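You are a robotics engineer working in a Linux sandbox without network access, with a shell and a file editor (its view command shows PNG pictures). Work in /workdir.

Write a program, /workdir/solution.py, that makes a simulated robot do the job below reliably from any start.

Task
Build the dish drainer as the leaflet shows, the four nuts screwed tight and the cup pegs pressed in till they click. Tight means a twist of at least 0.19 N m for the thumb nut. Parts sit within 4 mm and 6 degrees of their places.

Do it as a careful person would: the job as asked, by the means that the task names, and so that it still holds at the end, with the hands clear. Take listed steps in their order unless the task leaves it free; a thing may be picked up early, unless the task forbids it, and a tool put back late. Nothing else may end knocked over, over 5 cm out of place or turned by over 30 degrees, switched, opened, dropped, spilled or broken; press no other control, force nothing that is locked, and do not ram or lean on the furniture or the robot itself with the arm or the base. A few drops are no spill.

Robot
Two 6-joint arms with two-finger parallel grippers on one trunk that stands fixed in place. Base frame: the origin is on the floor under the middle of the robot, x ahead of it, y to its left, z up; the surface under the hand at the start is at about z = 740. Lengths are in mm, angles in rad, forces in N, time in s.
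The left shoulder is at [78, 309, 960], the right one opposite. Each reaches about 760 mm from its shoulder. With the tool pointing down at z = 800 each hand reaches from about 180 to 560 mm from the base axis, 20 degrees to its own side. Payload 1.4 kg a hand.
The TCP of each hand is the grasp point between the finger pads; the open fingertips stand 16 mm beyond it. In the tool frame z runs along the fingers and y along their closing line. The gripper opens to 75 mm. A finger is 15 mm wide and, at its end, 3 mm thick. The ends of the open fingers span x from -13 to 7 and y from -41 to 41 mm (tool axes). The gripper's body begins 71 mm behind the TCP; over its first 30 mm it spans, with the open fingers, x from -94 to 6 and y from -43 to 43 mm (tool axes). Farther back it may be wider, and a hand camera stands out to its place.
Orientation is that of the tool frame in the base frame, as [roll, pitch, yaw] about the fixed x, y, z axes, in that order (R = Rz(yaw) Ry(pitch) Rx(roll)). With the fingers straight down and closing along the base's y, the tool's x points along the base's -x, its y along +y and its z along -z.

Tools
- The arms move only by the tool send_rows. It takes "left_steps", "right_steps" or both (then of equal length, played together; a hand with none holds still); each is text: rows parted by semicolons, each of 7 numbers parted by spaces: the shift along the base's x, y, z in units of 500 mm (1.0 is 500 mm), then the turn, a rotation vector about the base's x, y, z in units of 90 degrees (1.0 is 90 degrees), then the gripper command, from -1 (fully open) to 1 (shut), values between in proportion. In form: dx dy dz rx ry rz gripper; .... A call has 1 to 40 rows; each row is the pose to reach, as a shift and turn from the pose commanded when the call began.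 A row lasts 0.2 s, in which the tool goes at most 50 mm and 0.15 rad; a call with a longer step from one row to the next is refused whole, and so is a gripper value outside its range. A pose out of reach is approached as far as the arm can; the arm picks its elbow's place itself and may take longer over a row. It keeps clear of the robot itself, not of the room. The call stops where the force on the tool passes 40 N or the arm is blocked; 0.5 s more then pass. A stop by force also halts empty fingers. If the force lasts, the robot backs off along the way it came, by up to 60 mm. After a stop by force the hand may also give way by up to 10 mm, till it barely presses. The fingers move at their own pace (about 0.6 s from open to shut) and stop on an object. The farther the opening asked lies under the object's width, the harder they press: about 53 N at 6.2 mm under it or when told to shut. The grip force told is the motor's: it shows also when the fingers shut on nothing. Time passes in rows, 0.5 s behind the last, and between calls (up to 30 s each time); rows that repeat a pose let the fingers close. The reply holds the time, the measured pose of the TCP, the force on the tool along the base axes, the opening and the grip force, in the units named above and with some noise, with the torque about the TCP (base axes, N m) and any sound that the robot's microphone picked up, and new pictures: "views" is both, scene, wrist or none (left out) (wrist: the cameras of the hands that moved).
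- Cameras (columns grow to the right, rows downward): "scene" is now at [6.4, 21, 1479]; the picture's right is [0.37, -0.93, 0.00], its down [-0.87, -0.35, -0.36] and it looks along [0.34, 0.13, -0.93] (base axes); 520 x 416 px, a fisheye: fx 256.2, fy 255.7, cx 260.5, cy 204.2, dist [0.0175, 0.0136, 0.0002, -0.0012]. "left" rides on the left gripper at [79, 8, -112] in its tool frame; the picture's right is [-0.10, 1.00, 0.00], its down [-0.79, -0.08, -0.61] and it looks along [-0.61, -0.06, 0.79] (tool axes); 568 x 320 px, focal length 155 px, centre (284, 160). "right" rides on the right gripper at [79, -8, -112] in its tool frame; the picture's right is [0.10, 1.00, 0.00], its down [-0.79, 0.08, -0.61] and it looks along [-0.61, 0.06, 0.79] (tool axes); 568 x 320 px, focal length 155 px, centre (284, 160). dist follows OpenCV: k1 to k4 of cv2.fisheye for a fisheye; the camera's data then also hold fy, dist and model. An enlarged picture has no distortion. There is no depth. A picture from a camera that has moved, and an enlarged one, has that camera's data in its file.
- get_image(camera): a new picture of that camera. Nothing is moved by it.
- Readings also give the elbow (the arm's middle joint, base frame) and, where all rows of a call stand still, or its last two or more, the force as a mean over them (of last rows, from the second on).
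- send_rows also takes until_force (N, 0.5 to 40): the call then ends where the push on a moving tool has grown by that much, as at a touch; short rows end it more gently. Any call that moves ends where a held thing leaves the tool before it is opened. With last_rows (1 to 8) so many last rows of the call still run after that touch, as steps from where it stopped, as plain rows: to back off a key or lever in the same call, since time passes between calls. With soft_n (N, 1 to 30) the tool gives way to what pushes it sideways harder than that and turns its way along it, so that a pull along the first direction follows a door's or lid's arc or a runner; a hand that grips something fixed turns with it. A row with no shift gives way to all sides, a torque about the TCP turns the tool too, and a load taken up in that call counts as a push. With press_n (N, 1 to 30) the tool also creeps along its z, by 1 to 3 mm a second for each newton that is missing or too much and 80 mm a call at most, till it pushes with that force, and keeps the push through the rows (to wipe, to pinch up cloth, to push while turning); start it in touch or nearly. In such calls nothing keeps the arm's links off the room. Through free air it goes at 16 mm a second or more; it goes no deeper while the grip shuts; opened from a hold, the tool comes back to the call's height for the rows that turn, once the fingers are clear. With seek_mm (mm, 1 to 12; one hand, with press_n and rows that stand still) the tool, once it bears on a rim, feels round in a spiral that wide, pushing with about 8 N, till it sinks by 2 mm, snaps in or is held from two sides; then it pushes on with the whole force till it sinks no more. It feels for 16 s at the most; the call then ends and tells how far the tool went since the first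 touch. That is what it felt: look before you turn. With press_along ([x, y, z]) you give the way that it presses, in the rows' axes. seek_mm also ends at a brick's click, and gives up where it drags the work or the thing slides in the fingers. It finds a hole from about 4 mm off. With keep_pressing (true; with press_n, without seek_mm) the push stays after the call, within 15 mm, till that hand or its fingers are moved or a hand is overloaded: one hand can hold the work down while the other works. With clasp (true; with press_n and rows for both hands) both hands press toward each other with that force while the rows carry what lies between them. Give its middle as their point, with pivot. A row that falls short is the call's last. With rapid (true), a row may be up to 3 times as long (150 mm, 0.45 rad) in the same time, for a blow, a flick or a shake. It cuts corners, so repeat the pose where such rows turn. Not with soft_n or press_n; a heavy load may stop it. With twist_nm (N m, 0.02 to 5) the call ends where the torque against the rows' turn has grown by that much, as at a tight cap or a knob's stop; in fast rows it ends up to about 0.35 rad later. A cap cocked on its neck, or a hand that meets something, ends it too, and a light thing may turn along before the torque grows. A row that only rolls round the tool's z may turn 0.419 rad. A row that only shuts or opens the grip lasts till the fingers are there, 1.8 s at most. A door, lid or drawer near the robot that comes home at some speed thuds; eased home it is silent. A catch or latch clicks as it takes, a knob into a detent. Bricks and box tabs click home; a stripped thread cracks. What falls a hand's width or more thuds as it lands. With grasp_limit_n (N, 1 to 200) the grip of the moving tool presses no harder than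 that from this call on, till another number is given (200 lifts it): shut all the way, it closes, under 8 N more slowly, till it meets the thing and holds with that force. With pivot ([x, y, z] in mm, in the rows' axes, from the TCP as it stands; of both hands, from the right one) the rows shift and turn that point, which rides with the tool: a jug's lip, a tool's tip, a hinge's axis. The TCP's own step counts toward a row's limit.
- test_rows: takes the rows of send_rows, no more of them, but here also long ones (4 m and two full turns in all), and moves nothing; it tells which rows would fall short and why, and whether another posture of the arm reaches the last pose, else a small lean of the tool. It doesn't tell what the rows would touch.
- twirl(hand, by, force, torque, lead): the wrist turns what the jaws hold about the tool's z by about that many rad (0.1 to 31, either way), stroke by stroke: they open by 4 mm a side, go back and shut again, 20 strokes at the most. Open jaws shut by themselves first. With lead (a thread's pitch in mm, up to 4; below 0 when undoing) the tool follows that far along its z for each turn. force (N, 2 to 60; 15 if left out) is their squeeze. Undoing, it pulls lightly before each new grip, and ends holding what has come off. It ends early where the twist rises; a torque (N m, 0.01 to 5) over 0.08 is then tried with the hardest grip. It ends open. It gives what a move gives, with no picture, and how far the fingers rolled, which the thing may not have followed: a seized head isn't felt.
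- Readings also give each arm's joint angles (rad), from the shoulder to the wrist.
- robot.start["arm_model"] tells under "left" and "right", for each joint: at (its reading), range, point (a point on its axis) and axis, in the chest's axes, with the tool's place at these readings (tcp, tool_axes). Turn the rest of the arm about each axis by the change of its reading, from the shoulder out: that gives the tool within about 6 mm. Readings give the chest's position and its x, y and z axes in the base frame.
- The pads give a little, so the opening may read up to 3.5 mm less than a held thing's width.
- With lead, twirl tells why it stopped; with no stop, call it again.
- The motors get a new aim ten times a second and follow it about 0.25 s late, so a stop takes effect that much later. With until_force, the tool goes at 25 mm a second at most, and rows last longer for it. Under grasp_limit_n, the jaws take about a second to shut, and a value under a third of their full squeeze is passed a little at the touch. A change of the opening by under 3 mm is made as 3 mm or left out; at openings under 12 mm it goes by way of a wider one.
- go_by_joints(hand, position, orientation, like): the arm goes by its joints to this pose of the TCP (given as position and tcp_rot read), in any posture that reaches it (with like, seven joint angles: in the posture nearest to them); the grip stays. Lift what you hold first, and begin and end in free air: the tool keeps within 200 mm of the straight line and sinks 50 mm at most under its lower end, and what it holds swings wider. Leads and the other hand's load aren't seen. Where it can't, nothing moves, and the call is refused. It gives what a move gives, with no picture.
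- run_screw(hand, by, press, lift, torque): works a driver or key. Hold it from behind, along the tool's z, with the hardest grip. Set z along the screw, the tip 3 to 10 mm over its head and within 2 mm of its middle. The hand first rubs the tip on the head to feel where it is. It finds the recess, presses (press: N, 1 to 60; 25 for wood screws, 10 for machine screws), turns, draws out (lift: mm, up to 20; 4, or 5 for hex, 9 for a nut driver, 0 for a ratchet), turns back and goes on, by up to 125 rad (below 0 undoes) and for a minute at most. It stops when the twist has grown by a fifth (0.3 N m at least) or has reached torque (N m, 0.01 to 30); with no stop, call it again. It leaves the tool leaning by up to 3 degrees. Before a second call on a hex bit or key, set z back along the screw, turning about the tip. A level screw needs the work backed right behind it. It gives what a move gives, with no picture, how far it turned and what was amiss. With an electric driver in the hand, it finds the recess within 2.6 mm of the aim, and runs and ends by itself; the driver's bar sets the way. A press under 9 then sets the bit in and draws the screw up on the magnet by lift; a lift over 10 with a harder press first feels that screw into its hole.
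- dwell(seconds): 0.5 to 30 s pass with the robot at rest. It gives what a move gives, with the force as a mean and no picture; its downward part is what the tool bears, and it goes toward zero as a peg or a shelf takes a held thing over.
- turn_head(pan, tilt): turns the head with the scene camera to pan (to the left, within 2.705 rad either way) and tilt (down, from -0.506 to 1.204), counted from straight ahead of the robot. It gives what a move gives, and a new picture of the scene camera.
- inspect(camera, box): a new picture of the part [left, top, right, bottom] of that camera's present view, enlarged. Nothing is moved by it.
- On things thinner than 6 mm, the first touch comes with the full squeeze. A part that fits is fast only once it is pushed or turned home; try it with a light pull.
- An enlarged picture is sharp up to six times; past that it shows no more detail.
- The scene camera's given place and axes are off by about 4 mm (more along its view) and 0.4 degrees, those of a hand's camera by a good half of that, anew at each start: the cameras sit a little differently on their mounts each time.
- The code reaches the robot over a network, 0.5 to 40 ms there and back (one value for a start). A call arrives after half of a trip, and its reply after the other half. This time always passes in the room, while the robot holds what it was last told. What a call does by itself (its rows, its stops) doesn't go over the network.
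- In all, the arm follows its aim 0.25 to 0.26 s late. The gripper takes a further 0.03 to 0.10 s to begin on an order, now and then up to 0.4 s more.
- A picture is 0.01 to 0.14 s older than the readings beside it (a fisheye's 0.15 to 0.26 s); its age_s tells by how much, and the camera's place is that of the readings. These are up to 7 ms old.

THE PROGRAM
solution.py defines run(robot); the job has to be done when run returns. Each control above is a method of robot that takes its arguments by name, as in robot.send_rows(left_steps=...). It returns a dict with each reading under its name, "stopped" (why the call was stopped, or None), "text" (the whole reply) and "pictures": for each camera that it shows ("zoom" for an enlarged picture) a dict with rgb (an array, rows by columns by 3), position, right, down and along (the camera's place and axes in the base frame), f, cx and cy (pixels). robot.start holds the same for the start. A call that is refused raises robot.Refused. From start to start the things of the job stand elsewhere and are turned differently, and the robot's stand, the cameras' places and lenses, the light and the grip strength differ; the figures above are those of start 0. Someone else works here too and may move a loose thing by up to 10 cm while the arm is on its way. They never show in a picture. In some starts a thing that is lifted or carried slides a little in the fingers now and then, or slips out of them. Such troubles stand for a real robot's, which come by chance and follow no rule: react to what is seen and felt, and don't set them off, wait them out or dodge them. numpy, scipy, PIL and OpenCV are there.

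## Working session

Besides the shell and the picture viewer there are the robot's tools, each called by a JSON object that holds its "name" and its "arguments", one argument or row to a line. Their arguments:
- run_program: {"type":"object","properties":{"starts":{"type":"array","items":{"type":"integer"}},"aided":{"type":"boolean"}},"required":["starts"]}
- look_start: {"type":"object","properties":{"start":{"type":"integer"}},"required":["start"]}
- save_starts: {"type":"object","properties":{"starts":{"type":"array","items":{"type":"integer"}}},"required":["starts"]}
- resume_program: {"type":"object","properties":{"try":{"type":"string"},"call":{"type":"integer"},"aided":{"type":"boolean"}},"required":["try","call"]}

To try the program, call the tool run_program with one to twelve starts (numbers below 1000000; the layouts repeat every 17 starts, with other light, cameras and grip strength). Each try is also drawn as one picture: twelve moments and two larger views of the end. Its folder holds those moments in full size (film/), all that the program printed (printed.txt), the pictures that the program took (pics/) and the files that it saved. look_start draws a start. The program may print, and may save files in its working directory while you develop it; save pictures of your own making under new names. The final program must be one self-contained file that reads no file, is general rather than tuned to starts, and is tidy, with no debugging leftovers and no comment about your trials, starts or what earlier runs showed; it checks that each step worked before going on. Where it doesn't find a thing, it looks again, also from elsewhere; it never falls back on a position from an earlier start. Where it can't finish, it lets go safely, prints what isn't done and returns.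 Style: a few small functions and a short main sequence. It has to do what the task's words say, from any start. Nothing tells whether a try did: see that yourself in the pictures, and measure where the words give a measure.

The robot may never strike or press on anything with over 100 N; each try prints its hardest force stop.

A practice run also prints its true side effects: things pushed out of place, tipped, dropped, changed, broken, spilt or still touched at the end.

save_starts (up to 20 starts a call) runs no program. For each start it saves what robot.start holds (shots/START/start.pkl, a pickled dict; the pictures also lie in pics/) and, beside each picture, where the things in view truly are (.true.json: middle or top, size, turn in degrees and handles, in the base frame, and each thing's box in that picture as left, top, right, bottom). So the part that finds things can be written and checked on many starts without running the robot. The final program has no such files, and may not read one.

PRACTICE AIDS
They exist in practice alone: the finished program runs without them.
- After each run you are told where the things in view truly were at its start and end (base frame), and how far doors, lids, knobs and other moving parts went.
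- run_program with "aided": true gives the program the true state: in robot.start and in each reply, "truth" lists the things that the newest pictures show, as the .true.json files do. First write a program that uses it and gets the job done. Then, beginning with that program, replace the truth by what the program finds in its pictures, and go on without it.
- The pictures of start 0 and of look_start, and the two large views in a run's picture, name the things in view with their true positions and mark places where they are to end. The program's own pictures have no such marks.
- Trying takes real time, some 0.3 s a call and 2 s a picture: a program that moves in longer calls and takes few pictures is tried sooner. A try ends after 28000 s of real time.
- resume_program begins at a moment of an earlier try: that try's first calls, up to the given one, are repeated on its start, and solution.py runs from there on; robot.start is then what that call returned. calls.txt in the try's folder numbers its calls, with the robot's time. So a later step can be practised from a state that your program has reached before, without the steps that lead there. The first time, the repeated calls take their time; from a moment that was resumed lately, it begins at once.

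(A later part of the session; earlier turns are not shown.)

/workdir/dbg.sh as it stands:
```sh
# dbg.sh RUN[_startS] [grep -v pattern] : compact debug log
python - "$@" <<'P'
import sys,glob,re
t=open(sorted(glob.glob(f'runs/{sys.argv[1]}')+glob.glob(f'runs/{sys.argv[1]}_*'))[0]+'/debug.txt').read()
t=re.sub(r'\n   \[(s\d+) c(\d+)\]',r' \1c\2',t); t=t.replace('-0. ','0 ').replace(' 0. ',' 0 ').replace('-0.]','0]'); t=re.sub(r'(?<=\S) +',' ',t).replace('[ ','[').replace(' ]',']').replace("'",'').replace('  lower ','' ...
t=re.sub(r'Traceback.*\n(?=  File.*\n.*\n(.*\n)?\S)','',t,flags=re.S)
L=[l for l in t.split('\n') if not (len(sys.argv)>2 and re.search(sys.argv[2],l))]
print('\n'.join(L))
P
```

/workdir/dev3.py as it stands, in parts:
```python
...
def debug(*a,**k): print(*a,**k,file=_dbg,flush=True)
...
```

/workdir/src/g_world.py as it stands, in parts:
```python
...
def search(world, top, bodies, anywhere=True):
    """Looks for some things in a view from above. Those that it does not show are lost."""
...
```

{"name": "run_program", "arguments": {
  "starts": [0,1,2,3,4,5,6,7,8,9,13,15],
  "aided": true
}}

```text
start 0: the program ran to its end; ended at 1460 s after 750 calls; force stops 0; side effects: none; picture: runs/041_start0/film.png
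truly, at the start (base frame, mm): drainer base middle [475.0, -50.0, 761.0], turned -90.0 degrees; drainer rail middle [548.0, 179.0, 750.0], turned 0.0 degrees; drainer rail middle [256.0, 239.0, 750.0], turned 91.0 degrees; tall hoop middle [508.0, -307.0, 806.0], turned 0.0 degrees; tall hoop middle [466.0, -307.0, 806.0], turned 0.0 degrees; tall hoop middle [424.0, -307.0, 806.0], turned 0.0 degrees; low hoop middle [382.0, -307.0, 788.0], turned 0.0 degrees; low hoop middle [340.0, -308.0, 788.0], turned 0.0 degrees; low hoop middle [298.0, -308.0, 788.0], turned 0.0 degrees; cutlery pot middle [519.0, -424.0, 780.0], turned -160.0 degrees; pot divider middle [634.0, -321.0, 790.0], turned 112.0 degrees; thumb nut middle [648.0, -67.0, 747.0], turned -29.0 degrees; thumb nut middle [357.0, 166.0, 747.0], turned 50.0 degrees; thumb nut middle [277.0, 22.0, 747.0], turned 33.0 degrees; thumb nut middle [272.0, -152.0, 747.0], turned 106.0 degrees; cup peg middle [407.0, 302.0, 795.0], turned -89.0 degrees
truly, at the end (base frame, mm): drainer base middle [348.0, -53.0, 761.0], turned -92.0 degrees; drainer rail middle [346.0, -53.0, 759.0], turned -92.0 degrees; drainer rail middle [426.0, -56.0, 759.0], turned 88.0 degrees; tall hoop middle [508.0, -307.0, 806.0], turned 0.0 degrees; tall hoop middle [466.0, -307.0, 806.0], turned 0.0 degrees; tall hoop middle [424.0, -307.0, 806.0], turned 0.0 degrees; low hoop middle [382.0, -307.0, 788.0], turned 0.0 degrees; low hoop middle [340.0, -308.0, 788.0], turned 0.0 degrees; low hoop middle [298.0, -308.0, 788.0], turned 0.0 degrees; cutlery pot middle [519.0, -424.0, 780.0], turned -160.0 degrees; pot divider middle [634.0, -321.0, 790.0], turned 112.0 degrees; thumb nut middle [648.0, -67.0, 747.0], turned -29.0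 degrees; thumb nut middle [431.0, 69.0, 776.0], turned -59.0 degrees; thumb nut middle [351.0, 72.0, 776.0], turned -158.0 degrees; thumb nut middle [421.0, -181.0, 782.0], turned -62.0 degrees; cup peg middle [407.0, 302.0, 795.0], turned -89.0 degrees
Setback: the nut is not where it was
Setback: the nut is not where it was
Setback: the nut is not where it was
Not done: nut not built in, tall hoop not built in, tall hoop not built in, tall hoop not built in, low hoop not built in, low hoop not built in, low hoop not built in, peg not built in, peg not built in, peg not built in, pot not built in, divider not built in, nut not tight
real time 723

start 1: the program ran to its end; ended at 3297 s after 1791 calls; force stops 0; side effects: none; picture: runs/041_start1/film.png
truly, at the start (base frame, mm): drainer base middle [505.0, -83.0, 761.0], turned -91.0 degrees; drainer rail middle [454.0, 111.0, 750.0], turned 2.0 degrees; drainer rail middle [445.0, 158.0, 750.0], turned 0.0 degrees; tall hoop middle [542.0, -337.0, 806.0], turned -3.0 degrees; tall hoop middle [500.0, -335.0, 806.0], turned -3.0 degrees; tall hoop middle [458.0, -333.0, 806.0], turned -3.0 degrees; low hoop middle [416.0, -330.0, 788.0], turned -3.0 degrees; low hoop middle [374.0, -328.0, 788.0], turned -3.0 degrees; low hoop middle [332.0, -326.0, 788.0], turned -3.0 degrees; cutlery pot middle [610.0, -414.0, 780.0], turned 2.0 degrees; pot divider middle [435.0, -479.0, 790.0], turned 97.0 degrees; thumb nut middle [341.0, -33.0, 747.0], turned 12.0 degrees; thumb nut middle [289.0, -200.0, 747.0], turned -22.0 degrees; thumb nut middle [274.0, -335.0, 747.0], turned 119.0 degrees; thumb nut middle [311.0, -481.0, 747.0], turned 58.0 degrees; cup peg middle [392.0, 230.0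, 795.0], turned -52.0 degrees
truly, at the end (base frame, mm): drainer base middle [397.0, -72.0, 761.0], turned -92.0 degrees; drainer rail middle [475.0, -74.0, 759.0], turned -92.0 degrees; drainer rail middle [395.0, -72.0, 759.0], turned -92.0 degrees; tall hoop middle [435.0, -53.0, 810.0], turned 89.0 degrees; tall hoop middle [436.0, -25.0, 810.0], turned 89.0 degrees; tall hoop middle [437.0, 15.0, 810.0], turned -91.0 degrees; low hoop middle [432.0, -159.0, 793.0], turned -91.0 degrees; low hoop middle [433.0, -124.0, 792.0], turned -91.0 degrees; low hoop middle [434.0, -90.0, 792.0], turned -92.0 degrees; cutlery pot middle [329.0, -170.0, 789.0], turned -50.0 degrees; pot divider middle [329.0, -171.0, 803.0], turned -92.0 degrees; thumb nut middle [398.0, 53.0, 776.0], turned -73.0 degrees; thumb nut middle [391.0, -196.0, 776.0], turned -114.0 degrees; thumb nut middle [478.0, 51.0, 776.0], turned -122.0 degrees; thumb nut middle [471.0, -199.0, 776.0], turned 144.0 degrees; cup peg middle [330.0, -90.0, 799.0], turned 118.0 degrees
Setback: the nut is not where it was
Setback: the tall hoop is not in the right hand
Setback: the tall hoop is not in the right hand
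Setback: the pot does not go into its place
The drainer is built.
real time 1758

start 2: the program ran to its end; ended at 1016 s after 586 calls; force stops 0; side effects: none; picture: runs/041_start2/film.png
truly, at the start (base frame, mm): drainer base middle [552.0, 50.0, 761.0], turned -92.0 degrees; drainer rail middle [482.0, 238.0, 750.0], turned 0.0 degrees; drainer rail middle [561.0, 310.0, 750.0], turned 4.0 degrees; tall hoop middle [590.0, -221.0, 806.0], turned -2.0 degrees; tall hoop middle [548.0, -220.0, 806.0], turned -2.0 degrees; tall hoop middle [506.0, -219.0, 806.0], turned -2.0 degrees; low hoop middle [464.0, -217.0, 788.0], turned -2.0 degrees; low hoop middle [422.0, -216.0, 788.0], turned -2.0 degrees; low hoop middle [380.0, -215.0, 788.0], turned -2.0 degrees; cutlery pot middle [541.0, -378.0, 780.0], turned -54.0 degrees; pot divider middle [350.0, -358.0, 790.0], turned 76.0 degrees; thumb nut middle [416.0, 391.0, 747.0], turned -15.0 degrees; thumb nut middle [391.0, 126.0, 747.0], turned -94.0 degrees; thumb nut middle [333.0, -98.0, 747.0], turned 57.0 degrees; thumb nut middle [321.0, -275.0, 747.0], turned -46.0 degrees; cup peg middle [488.0, 409.0, 795.0], turned -97.0 degrees
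truly, at the end (base frame, mm): drainer base middle [421.0, 6.0, 761.0], turned -95.0 degrees; drainer rail middle [498.0, -2.0, 759.0], turned -95.0 degrees; drainer rail middle [419.0, 6.0, 759.0], turned -95.0 degrees; tall hoop middle [590.0, -221.0, 806.0], turned -2.0 degrees; tall hoop middle [548.0, -220.0, 806.0], turned -2.0 degrees; tall hoop middle [506.0, -219.0, 806.0], turned -2.0 degrees; low hoop middle [464.0, -217.0, 788.0], turned -2.0 degrees; low hoop middle [422.0, -216.0, 788.0], turned -2.0 degrees; low hoop middle [380.0, -215.0, 788.0], turned -2.0 degrees; cutlery pot middle [541.0, -378.0, 780.0], turned -54.0 degrees; pot divider middle [350.0, -358.0, 790.0], turned 76.0 degrees; thumb nut middle [416.0, 391.0, 747.0], turned -15.0 degrees; thumb nut middle [510.0, 123.0, 776.0], turned 147.0 degrees; thumb nut middle [487.0, -126.0, 782.0], turned 157.0 degrees; thumb nut middle [321.0, -275.0, 747.0], turned -46.0 degrees; cup peg middle [488.0, 409.0, 795.0], turned -97.0 degrees
Setback: the nut is not where it was
Setback: the nut is not where it was
Setback: the nut is not where it was
Not done: nut not built in, nut not built in, tall hoop not built in, tall hoop not built in, tall hoop not built in, low hoop not built in, low hoop not built in, low hoop not built in, peg not built in, peg not built in, peg not built in, pot not built in, divider not built in, nut not tight
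real time 522

start 3: the program ran to its end; ended at 2776 s after 1380 calls; force stops 0; side effects: none; picture: runs/041_start3/film.png
truly, at the start (base frame, mm): drainer base middle [547.0, -23.0, 761.0], turned 174.0 degrees; drainer rail middle [496.0, 196.0, 750.0], turned -3.0 degrees; drainer rail middle [453.0, 273.0, 750.0], turned 0.0 degrees; tall hoop middle [661.0, -277.0, 806.0], turned -6.0 degrees; tall hoop middle [619.0, -273.0, 806.0], turned -6.0 degrees; tall hoop middle [578.0, -268.0, 806.0], turned -6.0 degrees; low hoop middle [536.0, -264.0, 788.0], turned -6.0 degrees; low hoop middle [494.0, -260.0, 788.0], turned -6.0 degrees; low hoop middle [452.0, -256.0, 788.0], turned -6.0 degrees; cutlery pot middle [495.0, -388.0, 780.0], turned -101.0 degrees; pot divider middle [356.0, -291.0, 790.0], turned 177.0 degrees; thumb nut middle [335.0, -54.0, 747.0], turned -177.0 degrees; thumb nut middle [374.0, 144.0, 747.0], turned 166.0 degrees; thumb nut middle [317.0, 204.0, 747.0], turned -15.0 degrees; thumb nut middle [344.0, -157.0, 747.0], turned -153.0 degrees; cup peg middle [456.0, 337.0, 795.0], turned -81.0 degrees
truly, at the end (base frame, mm): drainer base middle [435.0, 0.0, 761.0], turned 172.0 degrees; drainer rail middle [424.0, -77.0, 759.0], turned -9.0 degrees; drainer rail middle [435.0, 3.0, 759.0], turned -8.0 degrees; tall hoop middle [598.0, -279.0, 780.0], turned -3.0 degrees; tall hoop middle [482.0, -45.0, 810.0], turned -8.0 degrees; tall hoop middle [514.0, -50.0, 810.0], turned -8.0 degrees; low hoop middle [524.0, -268.0, 788.0], turned -5.0 degrees; low hoop middle [481.0, -265.0, 788.0], turned -5.0 degrees; low hoop middle [440.0, -261.0, 789.0], turned -5.0 degrees; cutlery pot middle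 [495.0, -388.0, 780.0], turned -101.0 degrees; pot divider middle [356.0, -291.0, 790.0], turned 177.0 degrees; thumb nut middle [300.0, -58.0, 776.0], turned 173.0 degrees; thumb nut middle [311.0, 21.0, 776.0], turned 140.0 degrees; cup peg middle [456.0, 337.0, 795.0], turned -81.0 degrees; cup peg middle [510.0, 345.0, 795.0], turned -81.0 degrees; cup peg middle [564.0, 353.0, 795.0], turned -81.0 degrees
Setback: the fingers have missed a nut
Setback: the right hand cannot reach [ 667. -288.  903.]
Setback: the tall hoop is not in the right hand
Setback: no tall hoop is to be found
Not done: tall hoop not built in, low hoop not built in, low hoop not built in, low hoop not built in, peg not built in, peg not built in, peg not built in, pot not built in, divider not built in
real time 1354

start 4: the program ran to its end; ended at 1439 s after 763 calls; force stops 0; side effects: none; picture: runs/041_start4/film.png
truly, at the start (base frame, mm): drainer base middle [530.0, 57.0, 761.0], turned -83.0 degrees; drainer rail middle [457.0, 253.0, 750.0], turned 1.0 degrees; drainer rail middle [447.0, 299.0, 750.0], turned 0.0 degrees; tall hoop middle [532.0, -188.0, 806.0], turned -2.0 degrees; tall hoop middle [490.0, -187.0, 806.0], turned -2.0 degrees; tall hoop middle [448.0, -185.0, 806.0], turned -2.0 degrees; low hoop middle [406.0, -183.0, 788.0], turned -2.0 degrees; low hoop middle [364.0, -182.0, 788.0], turned -2.0 degrees; low hoop middle [322.0, -180.0, 788.0], turned -2.0 degrees; cutlery pot middle [495.0, -355.0, 780.0], turned 41.0 degrees; pot divider middle [374.0, -371.0, 790.0], turned -137.0 degrees; thumb nut middle [259.0, 305.0, 747.0], turned -92.0 degrees; thumb nut middle [275.0, 41.0, 747.0], turned 164.0 degrees; thumb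 nut middle [364.0, 155.0, 747.0], turned -48.0 degrees; thumb nut middle [332.0, 67.0, 747.0], turned -55.0 degrees; cup peg middle [355.0, 377.0, 795.0], turned -59.0 degrees
truly, at the end (base frame, mm): drainer base middle [360.0, 42.0, 761.0], turned -87.0 degrees; drainer rail middle [438.0, 47.0, 759.0], turned -87.0 degrees; drainer rail middle [358.0, 42.0, 759.0], turned -87.0 degrees; tall hoop middle [532.0, -188.0, 806.0], turned -2.0 degrees; tall hoop middle [490.0, -187.0, 806.0], turned -2.0 degrees; tall hoop middle [448.0, -185.0, 806.0], turned -2.0 degrees; low hoop middle [406.0, -183.0, 788.0], turned -2.0 degrees; low hoop middle [364.0, -182.0, 788.0], turned -2.0 degrees; low hoop middle [322.0, -180.0, 788.0], turned -2.0 degrees; cutlery pot middle [495.0, -355.0, 780.0], turned 41.0 degrees; pot divider middle [374.0, -371.0, 790.0], turned -137.0 degrees; thumb nut middle [430.0, 171.0, 776.0], turned 121.0 degrees; thumb nut middle [440.0, 342.0, 747.0], turned 164.0 degrees; thumb nut middle [351.0, 167.0, 776.0], turned -149.0 degrees; thumb nut middle [365.0, -83.0, 782.0], turned -7.0 degrees; cup peg middle [355.0, 377.0, 795.0], turned -59.0 degrees
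Setback: the nut is not where it was
Setback: the nut is not where it was
Setback: the nut is not where it was
Not done: nut not built in, tall hoop not built in, tall hoop not built in, tall hoop not built in, low hoop not built in, low hoop not built in, low hoop not built in, peg not built in, peg not built in, peg not built in, pot not built in, divider not built in, nut not tight
real time 717

start 5: the program ran to its end; ended at 1431 s after 745 calls; force stops 0; side effects: none; picture: runs/041_start5/film.png
truly, at the start (base frame, mm): drainer base middle [529.0, 60.0, 761.0], turned -89.0 degrees; drainer rail middle [492.0, 257.0, 750.0], turned -1.0 degrees; drainer rail middle [665.0, 315.0, 750.0], turned 173.0 degrees; tall hoop middle [585.0, -195.0, 806.0], turned 0.0 degrees; tall hoop middle [543.0, -195.0, 806.0], turned 0.0 degrees; tall hoop middle [501.0, -195.0, 806.0], turned 0.0 degrees; low hoop middle [459.0, -195.0, 788.0], turned 0.0 degrees; low hoop middle [417.0, -195.0, 788.0], turned 0.0 degrees; low hoop middle [375.0, -195.0, 788.0], turned 0.0 degrees; cutlery pot middle [503.0, -333.0, 780.0], turned 152.0 degrees; pot divider middle [393.0, -315.0, 790.0], turned 2.0 degrees; thumb nut middle [321.0, 359.0, 747.0], turned 48.0 degrees; thumb nut middle [312.0, 275.0, 747.0], turned -56.0 degrees; thumb nut middle [433.0, 320.0, 747.0], turned 151.0 degrees; thumb nut middle [352.0, -38.0, 747.0], turned 136.0 degrees; cup peg middle [437.0, 437.0, 795.0], turned -93.0 degrees
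truly, at the end (base frame, mm): drainer base middle [415.0, 27.0, 761.0], turned -95.0 degrees; drainer rail middle [493.0, 20.0, 759.0], turned -94.0 degrees; drainer rail middle [414.0, 26.0, 759.0], turned 85.0 degrees; tall hoop middle [585.0, -195.0, 806.0], turned 0.0 degrees; tall hoop middle [543.0, -195.0, 806.0], turned 0.0 degrees; tall hoop middle [501.0, -195.0, 806.0], turned 0.0 degrees; low hoop middle [459.0, -195.0, 788.0], turned 0.0 degrees; low hoop middle [417.0, -195.0, 788.0], turned 0.0 degrees; low hoop middle [375.0, -195.0, 788.0], turned 0.0 degrees; cutlery pot middle [503.0, -333.0, 780.0], turned 152.0 degrees; pot divider middle [393.0, -315.0, 790.0], turned 2.0 degrees; thumb nut middle [423.0, 151.0, 776.0], turned -87.0 degrees; thumb nut middle [503.0, 145.0, 776.0], turned 103.0 degrees; thumb nut middle [403.0, -98.0, 782.0], turned 173.0 degrees; thumb nut middle [361.0, 302.0, 747.0], turned 136.0 degrees; cup peg middle [437.0, 437.0, 795.0], turned -93.0 degrees
Setback: the nut is not where it was
Setback: the nut is not where it was
Setback: the nut is not where it was
Not done: nut not built in, tall hoop not built in, tall hoop not built in, tall hoop not built in, low hoop not built in, low hoop not built in, low hoop not built in, peg not built in, peg not built in, peg not built in, pot not built in, divider not built in, nut not tight
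real time 711

start 6: the program ran to its end; ended at 1943 s after 991 calls; force stops 0; side effects: none; picture: runs/041_start6/film.png
truly, at the start (base frame, mm): drainer base middle [506.0, 8.0, 761.0], turned 83.0 degrees; drainer rail middle [482.0, 211.0, 750.0], turned -1.0 degrees; drainer rail middle [471.0, 265.0, 750.0], turned -1.0 degrees; tall hoop middle [488.0, -247.0, 806.0], turned 5.0 degrees; tall hoop middle [446.0, -251.0, 806.0], turned 5.0 degrees; tall hoop middle [404.0, -255.0, 806.0], turned 5.0 degrees; low hoop middle [363.0, -258.0, 788.0], turned 5.0 degrees; low hoop middle [321.0, -262.0, 788.0], turned 5.0 degrees; low hoop middle [279.0, -266.0, 788.0], turned 5.0 degrees; cutlery pot middle [661.0, -256.0, 780.0], turned 179.0 degrees; pot divider middle [577.0, -293.0, 790.0], turned 172.0 degrees; thumb nut middle [285.0, 219.0, 747.0], turned -41.0 degrees; thumb nut middle [335.0, 151.0, 747.0], turned 7.0 degrees; thumb nut middle [340.0, 93.0, 747.0], turned 173.0 degrees; thumb nut middle [275.0, 53.0, 747.0], turned 79.0 degrees; cup peg middle [285.0, 344.0, 795.0], turned -73.0 degrees
truly, at the end (base frame, mm): drainer base middle [365.0, -3.0, 761.0], turned 82.0 degrees; drainer rail middle [288.0, 7.0, 759.0], turned -97.0 degrees; drainer rail middle [367.0, -3.0, 759.0], turned -97.0 degrees; tall hoop middle [488.0, -247.0, 806.0], turned 5.0 degrees; tall hoop middle [446.0, -251.0, 806.0], turned 5.0 degrees; tall hoop middle [404.0, -255.0, 806.0], turned 5.0 degrees; low hoop middle [363.0, -258.0, 788.0], turned 5.0 degrees; low hoop middle [321.0, -262.0, 788.0], turned 5.0 degrees; low hoop middle [279.0, -266.0, 788.0], turned 5.0 degrees; cutlery pot middle [661.0, -256.0,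 780.0], turned 179.0 degrees; pot divider middle [577.0, -293.0, 790.0], turned 172.0 degrees; thumb nut middle [271.0, -117.0, 776.0], turned -17.0 degrees; thumb nut middle [383.0, 121.0, 776.0], turned -146.0 degrees; thumb nut middle [304.0, 131.0, 776.0], turned 8.0 degrees; thumb nut middle [350.0, -127.0, 782.0], turned -121.0 degrees; cup peg middle [285.0, 344.0, 795.0], turned -73.0 degrees
Setback: the nut or its place is not to be seen
Setback: the nut is not where it was
Setback: the nut is not where it was
Not done: tall hoop not built in, tall hoop not built in, tall hoop not built in, low hoop not built in, low hoop not built in, low hoop not built in, peg not built in, peg not built in, peg not built in, pot not built in, divider not built in, nut not tight
real time 970

start 7: the program ran to its end; ended at 1461 s after 775 calls; force stops 0; side effects: none; picture: runs/041_start7/film.png
truly, at the start (base frame, mm): drainer base middle [454.0, -39.0, 761.0], turned -90.0 degrees; drainer rail middle [496.0, 149.0, 750.0], turned 2.0 degrees; drainer rail middle [435.0, 206.0, 750.0], turned 0.0 degrees; tall hoop middle [510.0, -281.0, 806.0], turned -2.0 degrees; tall hoop middle [468.0, -280.0, 806.0], turned -2.0 degrees; tall hoop middle [426.0, -279.0, 806.0], turned -2.0 degrees; low hoop middle [385.0, -278.0, 788.0], turned -2.0 degrees; low hoop middle [343.0, -276.0, 788.0], turned -2.0 degrees; low hoop middle [301.0, -275.0, 788.0], turned -2.0 degrees; cutlery pot middle [512.0, -418.0, 780.0], turned 32.0 degrees; pot divider middle [218.0, -196.0, 790.0], turned -175.0 degrees; thumb nut middle [298.0, 72.0, 747.0], turned 105.0 degrees; thumb nut middle [271.0, -72.0, 747.0], turned -85.0 degrees; thumb nut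 middle [229.0, 269.0, 747.0], turned 7.0 degrees; thumb nut middle [256.0, 124.0, 747.0], turned 68.0 degrees; cup peg middle [338.0, 326.0, 795.0], turned -111.0 degrees
truly, at the end (base frame, mm): drainer base middle [331.0, -48.0, 761.0], turned -91.0 degrees; drainer rail middle [330.0, -49.0, 759.0], turned -91.0 degrees; drainer rail middle [409.0, -50.0, 759.0], turned -91.0 degrees; tall hoop middle [510.0, -281.0, 806.0], turned -2.0 degrees; tall hoop middle [468.0, -280.0, 806.0], turned -2.0 degrees; tall hoop middle [426.0, -279.0, 806.0], turned -2.0 degrees; low hoop middle [385.0, -278.0, 788.0], turned -2.0 degrees; low hoop middle [343.0, -276.0, 788.0], turned -2.0 degrees; low hoop middle [301.0, -275.0, 788.0], turned -2.0 degrees; cutlery pot middle [512.0, -418.0, 780.0], turned 32.0 degrees; pot divider middle [256.0, 192.0, 790.0], turned -174.0 degrees; thumb nut middle [319.0, 150.0, 747.0], turned 105.0 degrees; thumb nut middle [408.0, -174.0, 782.0], turned -84.0 degrees; thumb nut middle [411.0, 76.0, 776.0], turned -96.0 degrees; thumb nut middle [331.0, 77.0, 776.0], turned 66.0 degrees; cup peg middle [338.0, 326.0, 795.0], turned -111.0 degrees
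Setback: the nut is not where it was
Setback: the nut is not where it was
Setback: the nut is not where it was
Not done: nut not built in, tall hoop not built in, tall hoop not built in, tall hoop not built in, low hoop not built in, low hoop not built in, low hoop not built in, peg not built in, peg not built in, peg not built in, pot not built in, divider not built in, nut not tight
real time 706

start 8: the program ran to its end; ended at 162 s after 151 calls; force stops 0; side effects: none; picture: runs/041_start8/film.png
truly, at the start (base frame, mm): drainer base middle [489.0, 100.0, 761.0], turned -94.0 degrees; drainer rail middle [453.0, 304.0, 750.0], turned 5.0 degrees; drainer rail middle [445.0, 358.0, 750.0], turned 0.0 degrees; tall hoop middle [580.0, -145.0, 806.0], turned -3.0 degrees; tall hoop middle [538.0, -143.0, 806.0], turned -3.0 degrees; tall hoop middle [496.0, -141.0, 806.0], turned -3.0 degrees; low hoop middle [454.0, -139.0, 788.0], turned -3.0 degrees; low hoop middle [412.0, -137.0, 788.0], turned -3.0 degrees; low hoop middle [370.0, -135.0, 788.0], turned -3.0 degrees; cutlery pot middle [294.0, 2.0, 780.0], turned -145.0 degrees; pot divider middle [420.0, -293.0, 790.0], turned -101.0 degrees; thumb nut middle [265.0, 292.0, 747.0], turned -149.0 degrees; thumb nut middle [285.0, 162.0, 747.0], turned 20.0 degrees; thumb nut middle [330.0, -245.0, 747.0], turned -78.0 degrees; thumb nut middle [293.0, -123.0, 747.0], turned -153.0 degrees; cup peg middle [486.0, 464.0, 795.0], turned -107.0 degrees
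truly, at the end (base frame, mm): drainer base middle [489.0, 100.0, 761.0], turned -94.0 degrees; drainer rail middle [453.0, 304.0, 750.0], turned 5.0 degrees; drainer rail middle [445.0, 358.0, 750.0], turned 0.0 degrees; tall hoop middle [580.0, -145.0, 806.0], turned -3.0 degrees; tall hoop middle [538.0, -143.0, 806.0], turned -3.0 degrees; tall hoop middle [496.0, -141.0, 806.0], turned -3.0 degrees; low hoop middle [454.0, -139.0, 788.0], turned -3.0 degrees; low hoop middle [412.0, -137.0, 788.0], turned -3.0 degrees; low hoop middle [370.0, -135.0, 788.0], turned -3.0 degrees; cutlery pot middle [294.0, 2.0, 780.0], turned -145.0 degrees; pot divider middle [420.0, -293.0, 790.0], turned -101.0 degrees; thumb nut middle [265.0, 292.0, 747.0], turned -149.0 degrees; thumb nut middle [285.0, 162.0, 747.0], turned 20.0 degrees; thumb nut middle [330.0, -245.0, 747.0], turned -78.0 degrees; thumb nut middle [293.0, -123.0, 747.0], turned -153.0 degrees; cup peg middle [486.0, 464.0, 795.0], turned -107.0 degrees
Setback: the pot cannot be moved out of the base's way
Setback: the pot cannot be moved out of the base's way
Setback: the pot cannot be moved out of the base's way
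Not done: rail not built in, rail not built in, nut not built in, nut not built in, nut not built in, nut not built in, tall hoop not built in, tall hoop not built in, tall hoop not built in, low hoop not built in, low hoop not built in, low hoop not built in, peg not built in, peg not built in, peg not built in, pot not built in, divider not built in
real time 130

start 9: the program ran to its end; ended at 600 s after 396 calls; force stops 0; side effects: none; picture: runs/041_start9/film.png
truly, at the start (base frame, mm): drainer base middle [364.0, 50.0, 761.0], turned -91.0 degrees; drainer rail middle [362.0, 249.0, 750.0], turned 5.0 degrees; drainer rail middle [362.0, 307.0, 750.0], turned 0.0 degrees; tall hoop middle [458.0, -193.0, 806.0], turned -2.0 degrees; tall hoop middle [416.0, -192.0, 806.0], turned -2.0 degrees; tall hoop middle [374.0, -191.0, 806.0], turned -2.0 degrees; low hoop middle [332.0, -189.0, 788.0], turned -2.0 degrees; low hoop middle [290.0, -188.0, 788.0], turned -2.0 degrees; low hoop middle [248.0, -187.0, 788.0], turned -2.0 degrees; cutlery pot middle [452.0, -372.0, 780.0], turned -141.0 degrees; pot divider middle [357.0, -316.0, 790.0], turned 48.0 degrees; thumb nut middle [260.0, 376.0, 747.0], turned -23.0 degrees; thumb nut middle [513.0, -74.0, 747.0], turned 123.0 degrees; thumb nut middle [181.0, -50.0, 747.0], turned 13.0 degrees; thumb nut middle [242.0, -363.0, 747.0], turned 21.0 degrees; cup peg middle [340.0, 385.0, 795.0], turned -77.0 degrees
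truly, at the end (base frame, mm): drainer base middle [345.0, 30.0, 761.0], turned -91.0 degrees; drainer rail middle [423.0, 28.0, 759.0], turned -91.0 degrees; drainer rail middle [343.0, 31.0, 759.0], turned -91.0 degrees; tall hoop middle [458.0, -193.0, 806.0], turned -2.0 degrees; tall hoop middle [416.0, -192.0, 806.0], turned -2.0 degrees; tall hoop middle [374.0, -191.0, 806.0], turned -2.0 degrees; low hoop middle [332.0, -189.0, 788.0], turned -2.0 degrees; low hoop middle [290.0, -188.0, 788.0], turned -2.0 degrees; low hoop middle [248.0, -187.0, 788.0], turned -2.0 degrees; cutlery pot middle [452.0, -372.0, 780.0], turned -141.0 degrees; pot divider middle [357.0, -316.0, 790.0], turned 48.0 degrees; thumb nut middle [260.0, 376.0, 747.0], turned -23.0 degrees; thumb nut middle [513.0, -74.0, 747.0], turned 123.0 degrees; thumb nut middle [181.0, -50.0, 747.0], turned 13.0 degrees; thumb nut middle [421.0, -96.0, 782.0], turned -35.0 degrees; cup peg middle [340.0, 385.0, 795.0], turned -77.0 degrees
Setback: the nut is not where it was
Setback: the nut is not where it was
Setback: the nut is not where it was
Not done: nut not built in, nut not built in, nut not built in, tall hoop not built in, tall hoop not built in, tall hoop not built in, low hoop not built in, low hoop not built in, low hoop not built in, peg not built in, peg not built in, peg not built in, pot not built in, divider not built in, nut not tight
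real time 298

start 13: the program ran to its end; ended at 1367 s after 709 calls; force stops 0; side effects: none; picture: runs/041_start13/film.png
truly, at the start (base frame, mm): drainer base middle [441.0, 44.0, 761.0], turned -90.0 degrees; drainer rail middle [377.0, 247.0, 750.0], turned -1.0 degrees; drainer rail middle [339.0, 314.0, 750.0], turned -3.0 degrees; tall hoop middle [537.0, -197.0, 806.0], turned -3.0 degrees; tall hoop middle [495.0, -195.0, 806.0], turned -3.0 degrees; tall hoop middle [453.0, -193.0, 806.0], turned -3.0 degrees; low hoop middle [411.0, -191.0, 788.0], turned -3.0 degrees; low hoop middle [369.0, -190.0, 788.0], turned -3.0 degrees; low hoop middle [327.0, -188.0, 788.0], turned -3.0 degrees; cutlery pot middle [583.0, -338.0, 780.0], turned 149.0 degrees; pot divider middle [303.0, -333.0, 790.0], turned -114.0 degrees; thumb nut middle [316.0, 419.0, 747.0], turned 18.0 degrees; thumb nut middle [240.0, -199.0, 747.0], turned 89.0 degrees; thumb nut middle [207.0, -314.0, 747.0], turned 49.0 degrees; thumb nut middle [228.0, -122.0, 747.0], turned -130.0 degrees; cup peg middle [415.0, 404.0, 795.0], turned -95.0 degrees
truly, at the end (base frame, mm): drainer base middle [352.0, 52.0, 761.0], turned -96.0 degrees; drainer rail middle [429.0, 44.0, 759.0], turned -96.0 degrees; drainer rail middle [350.0, 52.0, 759.0], turned -96.0 degrees; tall hoop middle [537.0, -197.0, 806.0], turned -3.0 degrees; tall hoop middle [495.0, -195.0, 806.0], turned -3.0 degrees; tall hoop middle [453.0, -193.0, 806.0], turned -3.0 degrees; low hoop middle [411.0, -191.0, 788.0], turned -3.0 degrees; low hoop middle [369.0, -190.0, 788.0], turned -3.0 degrees; low hoop middle [327.0, -188.0, 788.0], turned -3.0 degrees; cutlery pot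 middle [583.0, -338.0, 780.0], turned 149.0 degrees; pot divider middle [303.0, -333.0, 790.0], turned -114.0 degrees; thumb nut middle [442.0, 168.0, 776.0], turned -16.0 degrees; thumb nut middle [417.0, -80.0, 782.0], turned 12.0 degrees; thumb nut middle [207.0, -314.0, 747.0], turned 49.0 degrees; thumb nut middle [362.0, 176.0, 776.0], turned 94.0 degrees; cup peg middle [415.0, 404.0, 795.0], turned -95.0 degrees
Setback: the nut is not where it was
Setback: the nut is not where it was
Setback: the nut is not where it was
Setback: the nut is not where it was
Not done: nut not built in, tall hoop not built in, tall hoop not built in, tall hoop not built in, low hoop not built in, low hoop not built in, low hoop not built in, peg not built in, peg not built in, peg not built in, pot not built in, divider not built in, nut not tight
real time 680

start 15: the program ran to its end; ended at 1076 s after 640 calls; force stops 0; side effects: none; picture: runs/041_start15/film.png
truly, at the start (base frame, mm): drainer base middle [538.0, 5.0, 761.0], turned -179.0 degrees; drainer rail middle [486.0, 238.0, 750.0], turned 9.0 degrees; drainer rail middle [442.0, 306.0, 750.0], turned -3.0 degrees; tall hoop middle [585.0, -195.0, 806.0], turned 0.0 degrees; tall hoop middle [543.0, -195.0, 806.0], turned 0.0 degrees; tall hoop middle [501.0, -195.0, 806.0], turned 0.0 degrees; low hoop middle [459.0, -195.0, 788.0], turned 0.0 degrees; low hoop middle [417.0, -195.0, 788.0], turned 0.0 degrees; low hoop middle [375.0, -195.0, 788.0], turned 0.0 degrees; cutlery pot middle [654.0, -157.0, 780.0], turned -20.0 degrees; pot divider middle [629.0, -312.0, 790.0], turned 21.0 degrees; thumb nut middle [406.0, 171.0, 747.0], turned 0.0 degrees; thumb nut middle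 [333.0, -26.0, 747.0], turned -53.0 degrees; thumb nut middle [330.0, 27.0, 747.0], turned 137.0 degrees; thumb nut middle [400.0, -363.0, 747.0], turned 114.0 degrees; cup peg middle [479.0, 379.0, 795.0], turned -70.0 degrees
truly, at the end (base frame, mm): drainer base middle [430.0, 27.0, 761.0], turned -178.0 degrees; drainer rail middle [507.0, -48.0, 765.0], turned 2.0 degrees; drainer rail middle [430.0, 29.0, 759.0], turned 2.0 degrees; tall hoop middle [585.0, -195.0, 806.0], turned 0.0 degrees; tall hoop middle [543.0, -195.0, 806.0], turned 0.0 degrees; tall hoop middle [501.0, -195.0, 806.0], turned 0.0 degrees; low hoop middle [459.0, -195.0, 788.0], turned 0.0 degrees; low hoop middle [417.0, -195.0, 788.0], turned 0.0 degrees; low hoop middle [375.0, -195.0, 788.0], turned 0.0 degrees; cutlery pot middle [654.0, -157.0, 780.0], turned -20.0 degrees; pot divider middle [629.0, -312.0, 790.0], turned 21.0 degrees; thumb nut middle [354.0, 265.0, 747.0], turned 0.0 degrees; thumb nut middle [449.0, -311.0, 747.0], turned 82.0 degrees; thumb nut middle [433.0, 344.0, 747.0], turned -177.0 degrees; thumb nut middle [308.0, -57.0, 776.0], turned 168.0 degrees; cup peg middle [479.0, 379.0, 795.0], turned -70.0 degrees
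Setback: the nut is not where it was
Setback: the nut is not where it was
Setback: the nut is not where it was
Not done: nut not built in, nut not built in, nut not built in, tall hoop not built in, tall hoop not built in, tall hoop not built in, low hoop not built in, low hoop not built in, low hoop not built in, peg not built in, peg not built in, peg not built in, pot not built in, divider not built in, nut not tight
real time 524
```

```bash
cd /workdir; for d in runs/041_*; do echo "== $d"; grep -h "VERDICT\|SETBACK\|STOPPED\|thud\|crack" $d/debug.txt | sed "s/'//g; s/<lambda>, //" | cut -c1-330; done
```

```text
== runs/041_start0
SETBACK the nut is not where it was [build, screw, approach, look_at] 677
SETBACK the nut is not where it was [build, screw, approach, look_at] 699
SETBACK the nut is not where it was [build, screw, approach, look_at] 721
VERDICT 4 of 17: rail 0.2/0, rail 0.3/0, tall 295.8/0/y-88 BAD(508.0, -307.0, 806.0), tall 281.1/0/y-88 BAD(466.0, -307.0, 806.0), tall 272.3/0/y-88 BAD(424.0, -307.0, 806.0), low  167.8/0/y-88 BAD(382.0, -307.0, 788.0), low  174.2/0/y-88 BAD(340.0, -308.0, 788.0), low  189.0/0/y-88 BAD(298.0, -308.0, 788.0), pot 364.2/0 BAD(519
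== runs/041_start1
SETBACK the nut is not where it was [build, slide_base, carry, take, approach, look_at] 139
STOPPED stopped in row 7 (right hand): the held thing left the tool; the commanded pose is now the measured one
SETBACK the tall hoop is not in the right hand [build, add_part, carry, take, go, slide, glide, _logged, send] 1006
STOPPED stopped in row 8 (right hand): the held thing left the tool; the commanded pose is now the measured one
SETBACK the tall hoop is not in the right hand [build, add_part, carry, take, go, slide, glide, _logged, send] 1104
SETBACK the pot does not go into its place [build, add_part, carry, give, insert] 1648
VERDICT 15 of 17: rail 0.8/0, rail 0.2/0, tall 3.4/4, tall 2.8/4, tall 3.5/4, low  1.0/2, low  0.5/0, low  0.6/0, pot 1.5/0, divi 2.0/0, nut 1.4/0, nut 0.9/0, nut 1.6/0, nut 0.8/0, peg 0.5/0
== runs/041_start13
SETBACK the nut is not where it was [build, add_part, carry, take, approach, look_at] 232
SETBACK the nut is not where it was [build, screw, approach, look_at] 639
SETBACK the nut is not where it was [build, screw, approach, look_at] 660
SETBACK the nut is not where it was [build, screw, approach, look_at] 681
VERDICT 4 of 17: rail 0.6/0, rail 0.3/0, tall 299.6/0/y-87 BAD(537.0, -197.0, 806.0), tall 279.8/0/y-87 BAD(495.0, -195.0, 806.0), tall 265.2/0/y-87 BAD(453.0, -193.0, 806.0), low  157.5/0/y-87 BAD(411.0, -191.0, 788.0), low  154.0/0/y-87 BAD(369.0, -190.0, 788.0), low  160.9/0/y-87 BAD(327.0, -188.0, 788.0), pot 427.6/0 BAD(583
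== runs/041_start15
SETBACK the nut is not where it was [build, add_part, carry, give, look_at] 454
SETBACK the nut is not where it was [build, screw, look_at] 562
SETBACK the nut is not where it was [build, screw, approach, look_at] 611
VERDICT 2 of 17: rail 74.6/2 BAD(507.0, -48.0, 765.0), rail 0.2/0, tall 199.3/0 BAD(585.0, -195.0, 806.0), tall 188.9/0 BAD(543.0, -195.0, 806.0), tall 186.8/0 BAD(501.0, -195.0, 806.0), low  188.8/0 BAD(459.0, -195.0, 788.0), low  183.5/0 BAD(417.0, -195.0, 788.0), low  182.4/0 BAD(375.0, -195.0, 788.0), pot 409.0/0 BAD(654.0, 
== runs/041_start2
SETBACK the nut is not where it was [build, screw, approach, look_at] 515
SETBACK the nut is not where it was [build, screw, approach, look_at] 536
SETBACK the nut is not where it was [build, screw, approach, look_at] 557
VERDICT 3 of 17: rail 1.4/0, rail 0.3/0, tall 273.4/0/y-87 BAD(590.0, -221.0, 806.0), tall 255.2/0/y-87 BAD(548.0, -220.0, 806.0), tall 243.0/0/y-87 BAD(506.0, -219.0, 806.0), low  135.7/0/y-87 BAD(464.0, -217.0, 788.0), low  137.3/0/y-87 BAD(422.0, -216.0, 788.0), low  151.0/0/y-87 BAD(380.0, -215.0, 788.0), pot 349.4/0 BAD(541
== runs/041_start3
  stroke 84.0 -2 ;  stroke 83.0 1 ;  stroke 84.0 3 ;  stroke 83.0 8 ;  stroke 83.0 5 ;  stroke 84.0 1 ;  stroke 84.0 4 ;  stroke 83.0 6 ;  stroke 84.0 2 ;  stroke 84.0 5 ;  stroke 83.0 8 ;  stroke 83.0 5 ;  stroke 84.0 5 ;  stroke 84.0 7 ;  stroke 83.0 7 ;  stroke 84.0 8 ;  stroke 84.0 12 ;  stroke 84.0 10 ;  stroke 83.0 8 ;  st
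SETBACK the right hand cannot reach [ 667. -288.  903.] [build, add_part, carry, take, go, reading_at] 1269
STOPPED stopped in row 8 (right hand): the held thing left the tool; the commanded pose is now the measured one
SETBACK the tall hoop is not in the right hand [get_ready, survey, park, move, go, slide, glide, _logged, send] 1273
SETBACK no tall hoop is to be found [build, add_part] 1353
VERDICT 8 of 17: rail 0.3/0, rail 1.1/0, tall 246.3/88/y5 BAD(598.0, -279.0, 780.0), tall 1.8/2, tall 0.6/0, low  257.9/0/y3 BAD(524.0, -268.0, 788.0), low  239.7/0/y3 BAD(481.0, -265.0, 788.0), low  227.4/2/y3 BAD(440.0, -261.0, 789.0), pot 490.8/0 BAD(495.0, -388.0, 780.0), divi 370.7/0/y5 BAD(356.0, -291.0, 790.0), nut 0.6/0,
== runs/041_start4
SETBACK the nut is not where it was [build, screw, approach, look_at] 690
SETBACK the nut is not where it was [build, screw, approach, look_at] 712
SETBACK the nut is not where it was [build, screw, approach, look_at] 734
VERDICT 4 of 17: rail 0.9/0, rail 0.2/0, tall 283.2/0/y85 BAD(532.0, -188.0, 806.0), tall 264.8/0/y85 BAD(490.0, -187.0, 806.0), tall 251.2/0/y85 BAD(448.0, -185.0, 806.0), low  142.2/0/y85 BAD(406.0, -183.0, 788.0), low  146.3/0/y85 BAD(364.0, -182.0, 788.0), low  160.7/0/y85 BAD(322.0, -180.0, 788.0), pot 353.0/0 BAD(495.0, -3
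== runs/041_start5
SETBACK the nut is not where it was [build, screw, approach, look_at] 647
SETBACK the nut is not where it was [build, screw, approach, look_at] 695
SETBACK the nut is not where it was [build, screw, approach, look_at] 716
VERDICT 4 of 17: rail 0.4/0, rail 1.6/0, tall 269.5/0/y-85 BAD(585.0, -195.0, 806.0), tall 251.8/0/y-85 BAD(543.0, -195.0, 806.0), tall 240.2/0/y-85 BAD(501.0, -195.0, 806.0), low  134.8/0/y-85 BAD(459.0, -195.0, 788.0), low  137.1/0/y-85 BAD(417.0, -195.0, 788.0), low  151.5/0/y-85 BAD(375.0, -195.0, 788.0), pot 311.9/0 BAD(503
== runs/041_start6
SETBACK the nut or its place is not to be seen [build, add_part, carry, give, insert, line_up, sight] 863
SETBACK the nut is not where it was [build, screw, approach, look_at] 933
SETBACK the nut is not where it was [build, screw, approach, look_at] 962
VERDICT 5 of 17: rail 0.9/0, rail 0.3/0, tall 238.8/0/y-77 BAD(488.0, -247.0, 806.0), tall 213.6/0/y-77 BAD(446.0, -251.0, 806.0), tall 194.4/0/y-77 BAD(404.0, -255.0, 806.0), low  279.1/0/y-77 BAD(363.0, -258.0, 788.0), low  281.3/0/y-77 BAD(321.0, -262.0, 788.0), low  289.6/0/y-77 BAD(279.0, -266.0, 788.0), pot 405.7/0 BAD(661
== runs/041_start7
SETBACK the nut is not where it was [build, screw, approach, look_at] 704
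SETBACK the nut is not where it was [build, screw, approach, look_at] 725
SETBACK the nut is not where it was [build, screw, approach, look_at] 746
VERDICT 4 of 17: rail 1.5/0, rail 0.7/0, tall 286.3/0/y89 BAD(510.0, -281.0, 806.0), tall 267.3/0/y89 BAD(468.0, -280.0, 806.0), tall 253.8/0/y89 BAD(426.0, -279.0, 806.0), low  145.5/0/y89 BAD(385.0, -278.0, 788.0), low  144.5/0/y89 BAD(343.0, -276.0, 788.0), low  156.3/0/y89 BAD(301.0, -275.0, 788.0), pot 368.1/0 BAD(512.0, -4
== runs/041_start8
SETBACK the pot cannot be moved out of the bases way [build, slide_base] 102
SETBACK the pot cannot be moved out of the bases way [build, slide_base] 116
SETBACK the pot cannot be moved out of the bases way [build, slide_base] 127
VERDICT 0 of 17: rail 206.9/0/y-81 BAD(453.0, 304.0, 750.0), rail 261.4/0/y-86 BAD(445.0, 358.0, 750.0), tall 264.5/0/y-89 BAD(580.0, -145.0, 806.0), tall 257.5/0/y-89 BAD(538.0, -143.0, 806.0), tall 257.3/0/y-89 BAD(496.0, -141.0, 806.0), low  165.8/0/y-89 BAD(454.0, -139.0, 788.0), low  185.1/0/y-89 BAD(412.0, -137.0, 788.0), 
== runs/041_start9
SETBACK the nut is not where it was [build, screw, approach, look_at] 323
SETBACK the nut is not where it was [build, screw, approach, look_at] 344
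SETBACK the nut is not where it was [build, screw, approach, look_at] 366
VERDICT 2 of 17: rail 0.7/0, rail 1.0/0, tall 250.8/0/y89 BAD(458.0, -193.0, 806.0), tall 240.6/0/y89 BAD(416.0, -192.0, 806.0), tall 237.5/0/y89 BAD(374.0, -191.0, 806.0), low  142.3/0/y89 BAD(332.0, -189.0, 788.0), low  161.0/0/y89 BAD(290.0, -188.0, 788.0), low  187.3/0/y89 BAD(248.0, -187.0, 788.0), pot 350.0/0 BAD(452.0, -3
```

```bash
cd /workdir
for s in 0 2 4 9; do bash dbg.sh 041_start$s | grep -m1 -B4 "SETBACK the nut is not where it was .*screw" | sed 's/ rail:\[[^]]*\]//g'| cut -c1-170; done; python - <<'E'
import cv2,re,numpy as np
P=[]
for s in (0,2,4,9):
    t=open(f'runs/041_start{s}/debug.txt').read(); i=re.search('SETBACK the nut is not where it was.*screw',t).start()
    n=int(re.findall(r'\[s(\d+) c',t[:i])[-1]); P.append(cv2.imread(f'runs/041_start{s}/s{n:03d}.jpg'))
cv2.imwrite('v/a.png',np.vstack([np.pad(p,((0,0),(0,1136-p.shape[1]),(0,0))) for p in P]))
E
```

```text
  look {nut: 0.73, base: 0.75, rail: 0.81} wrist:[0 0 0.3 1. 1. -0.3] base:[-0.3 0 0 0 0 1.3] nut:[-0.5 0.1 -0.1 -0.1 -0.5 0] s66c672
CHECKPOINT nut1s 672
strokes 1.259175417457603 [0 126. -18.]
  look {nut: 0.91, base: 0.17, rail: 0.84} wrist:[-0.1 0 -0.4 1.6 1. 0.2] base:[0.4 0.3 0 0 0 3.2] nut:[0.3 -0.2 -0.1 0.2 0.4 -0.1] s67c677
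SETBACK the nut is not where it was [<lambda>, build, screw, approach, look_at] 677
  look {nut: 0.92, base: 0.68, rail: 0.92} wrist:[0 0 1. -0.9 1. 0] base:[-0.1 -0.1 0 0 0 0] nut:[-0.3 -0.2 -0.1 0 -0.3 -0.2] s52c510
CHECKPOINT nut2s 510
strokes 2.5112834247691893 [0 138. 54.]
  look {nut: 0.92, base: 0.13, rail: 0.86} wrist:[-0.1 0 -0.5 -3.1 -7.3 -0.8] base:[0.3 0.8 0 0 0 0.2] nut:[0.1 -0.1 0 0.2 0 -0.1] s53c515
SETBACK the nut is not where it was [<lambda>, build, screw, approach, look_at] 515
  look {nut: 0.89, base: 0.43, rail: 0.95} wrist:[0 0.1 0.6 -0.8 2.4 -0.4] base:[0.1 0.4 0 0 0 -0.3] nut:[-0.6 0 -0.2 0.4 -0.8 0.4] s69c681
CHECKPOINT nut1s 681
strokes 1.2669974395718764 [0 144. 0.]
  look {nut: 0.82, base: 0.38, rail: 0.9} wrist:[0 0 -1.6 0.1 4.3 0.5] base:[-0.1 -0.2 0 0 0 3.8] nut:[0.4 -0.1 0 0 0.5 0.3] s70c690
SETBACK the nut is not where it was [<lambda>, build, screw, approach, look_at] 690
  look {nut: 0.82, base: 0.64, rail: 0.95} wrist:[0 0 0.5 -1.4 -0.1 0] base:[-0.1 -0.1 0 0 0 0.3] nut:[-0.7 -0.2 -0.2 -0.6 -0.9 -0.5] s33c318
CHECKPOINT nut3s 318
strokes 1.5714678537385536 [0 138. 18.]
  look {nut: 0.87, base: 0.11, rail: 0.77} wrist:[0.2 0.1 -1. 4.3 -1.2 0.2] base:[-1.2 -0.7 0 0 0 -0.2] nut:[0.3 -0.3 -0.1 0.1 0.8 -0.2] s34c323
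SETBACK the nut is not where it was [<lambda>, build, screw, approach, look_at] 323
```

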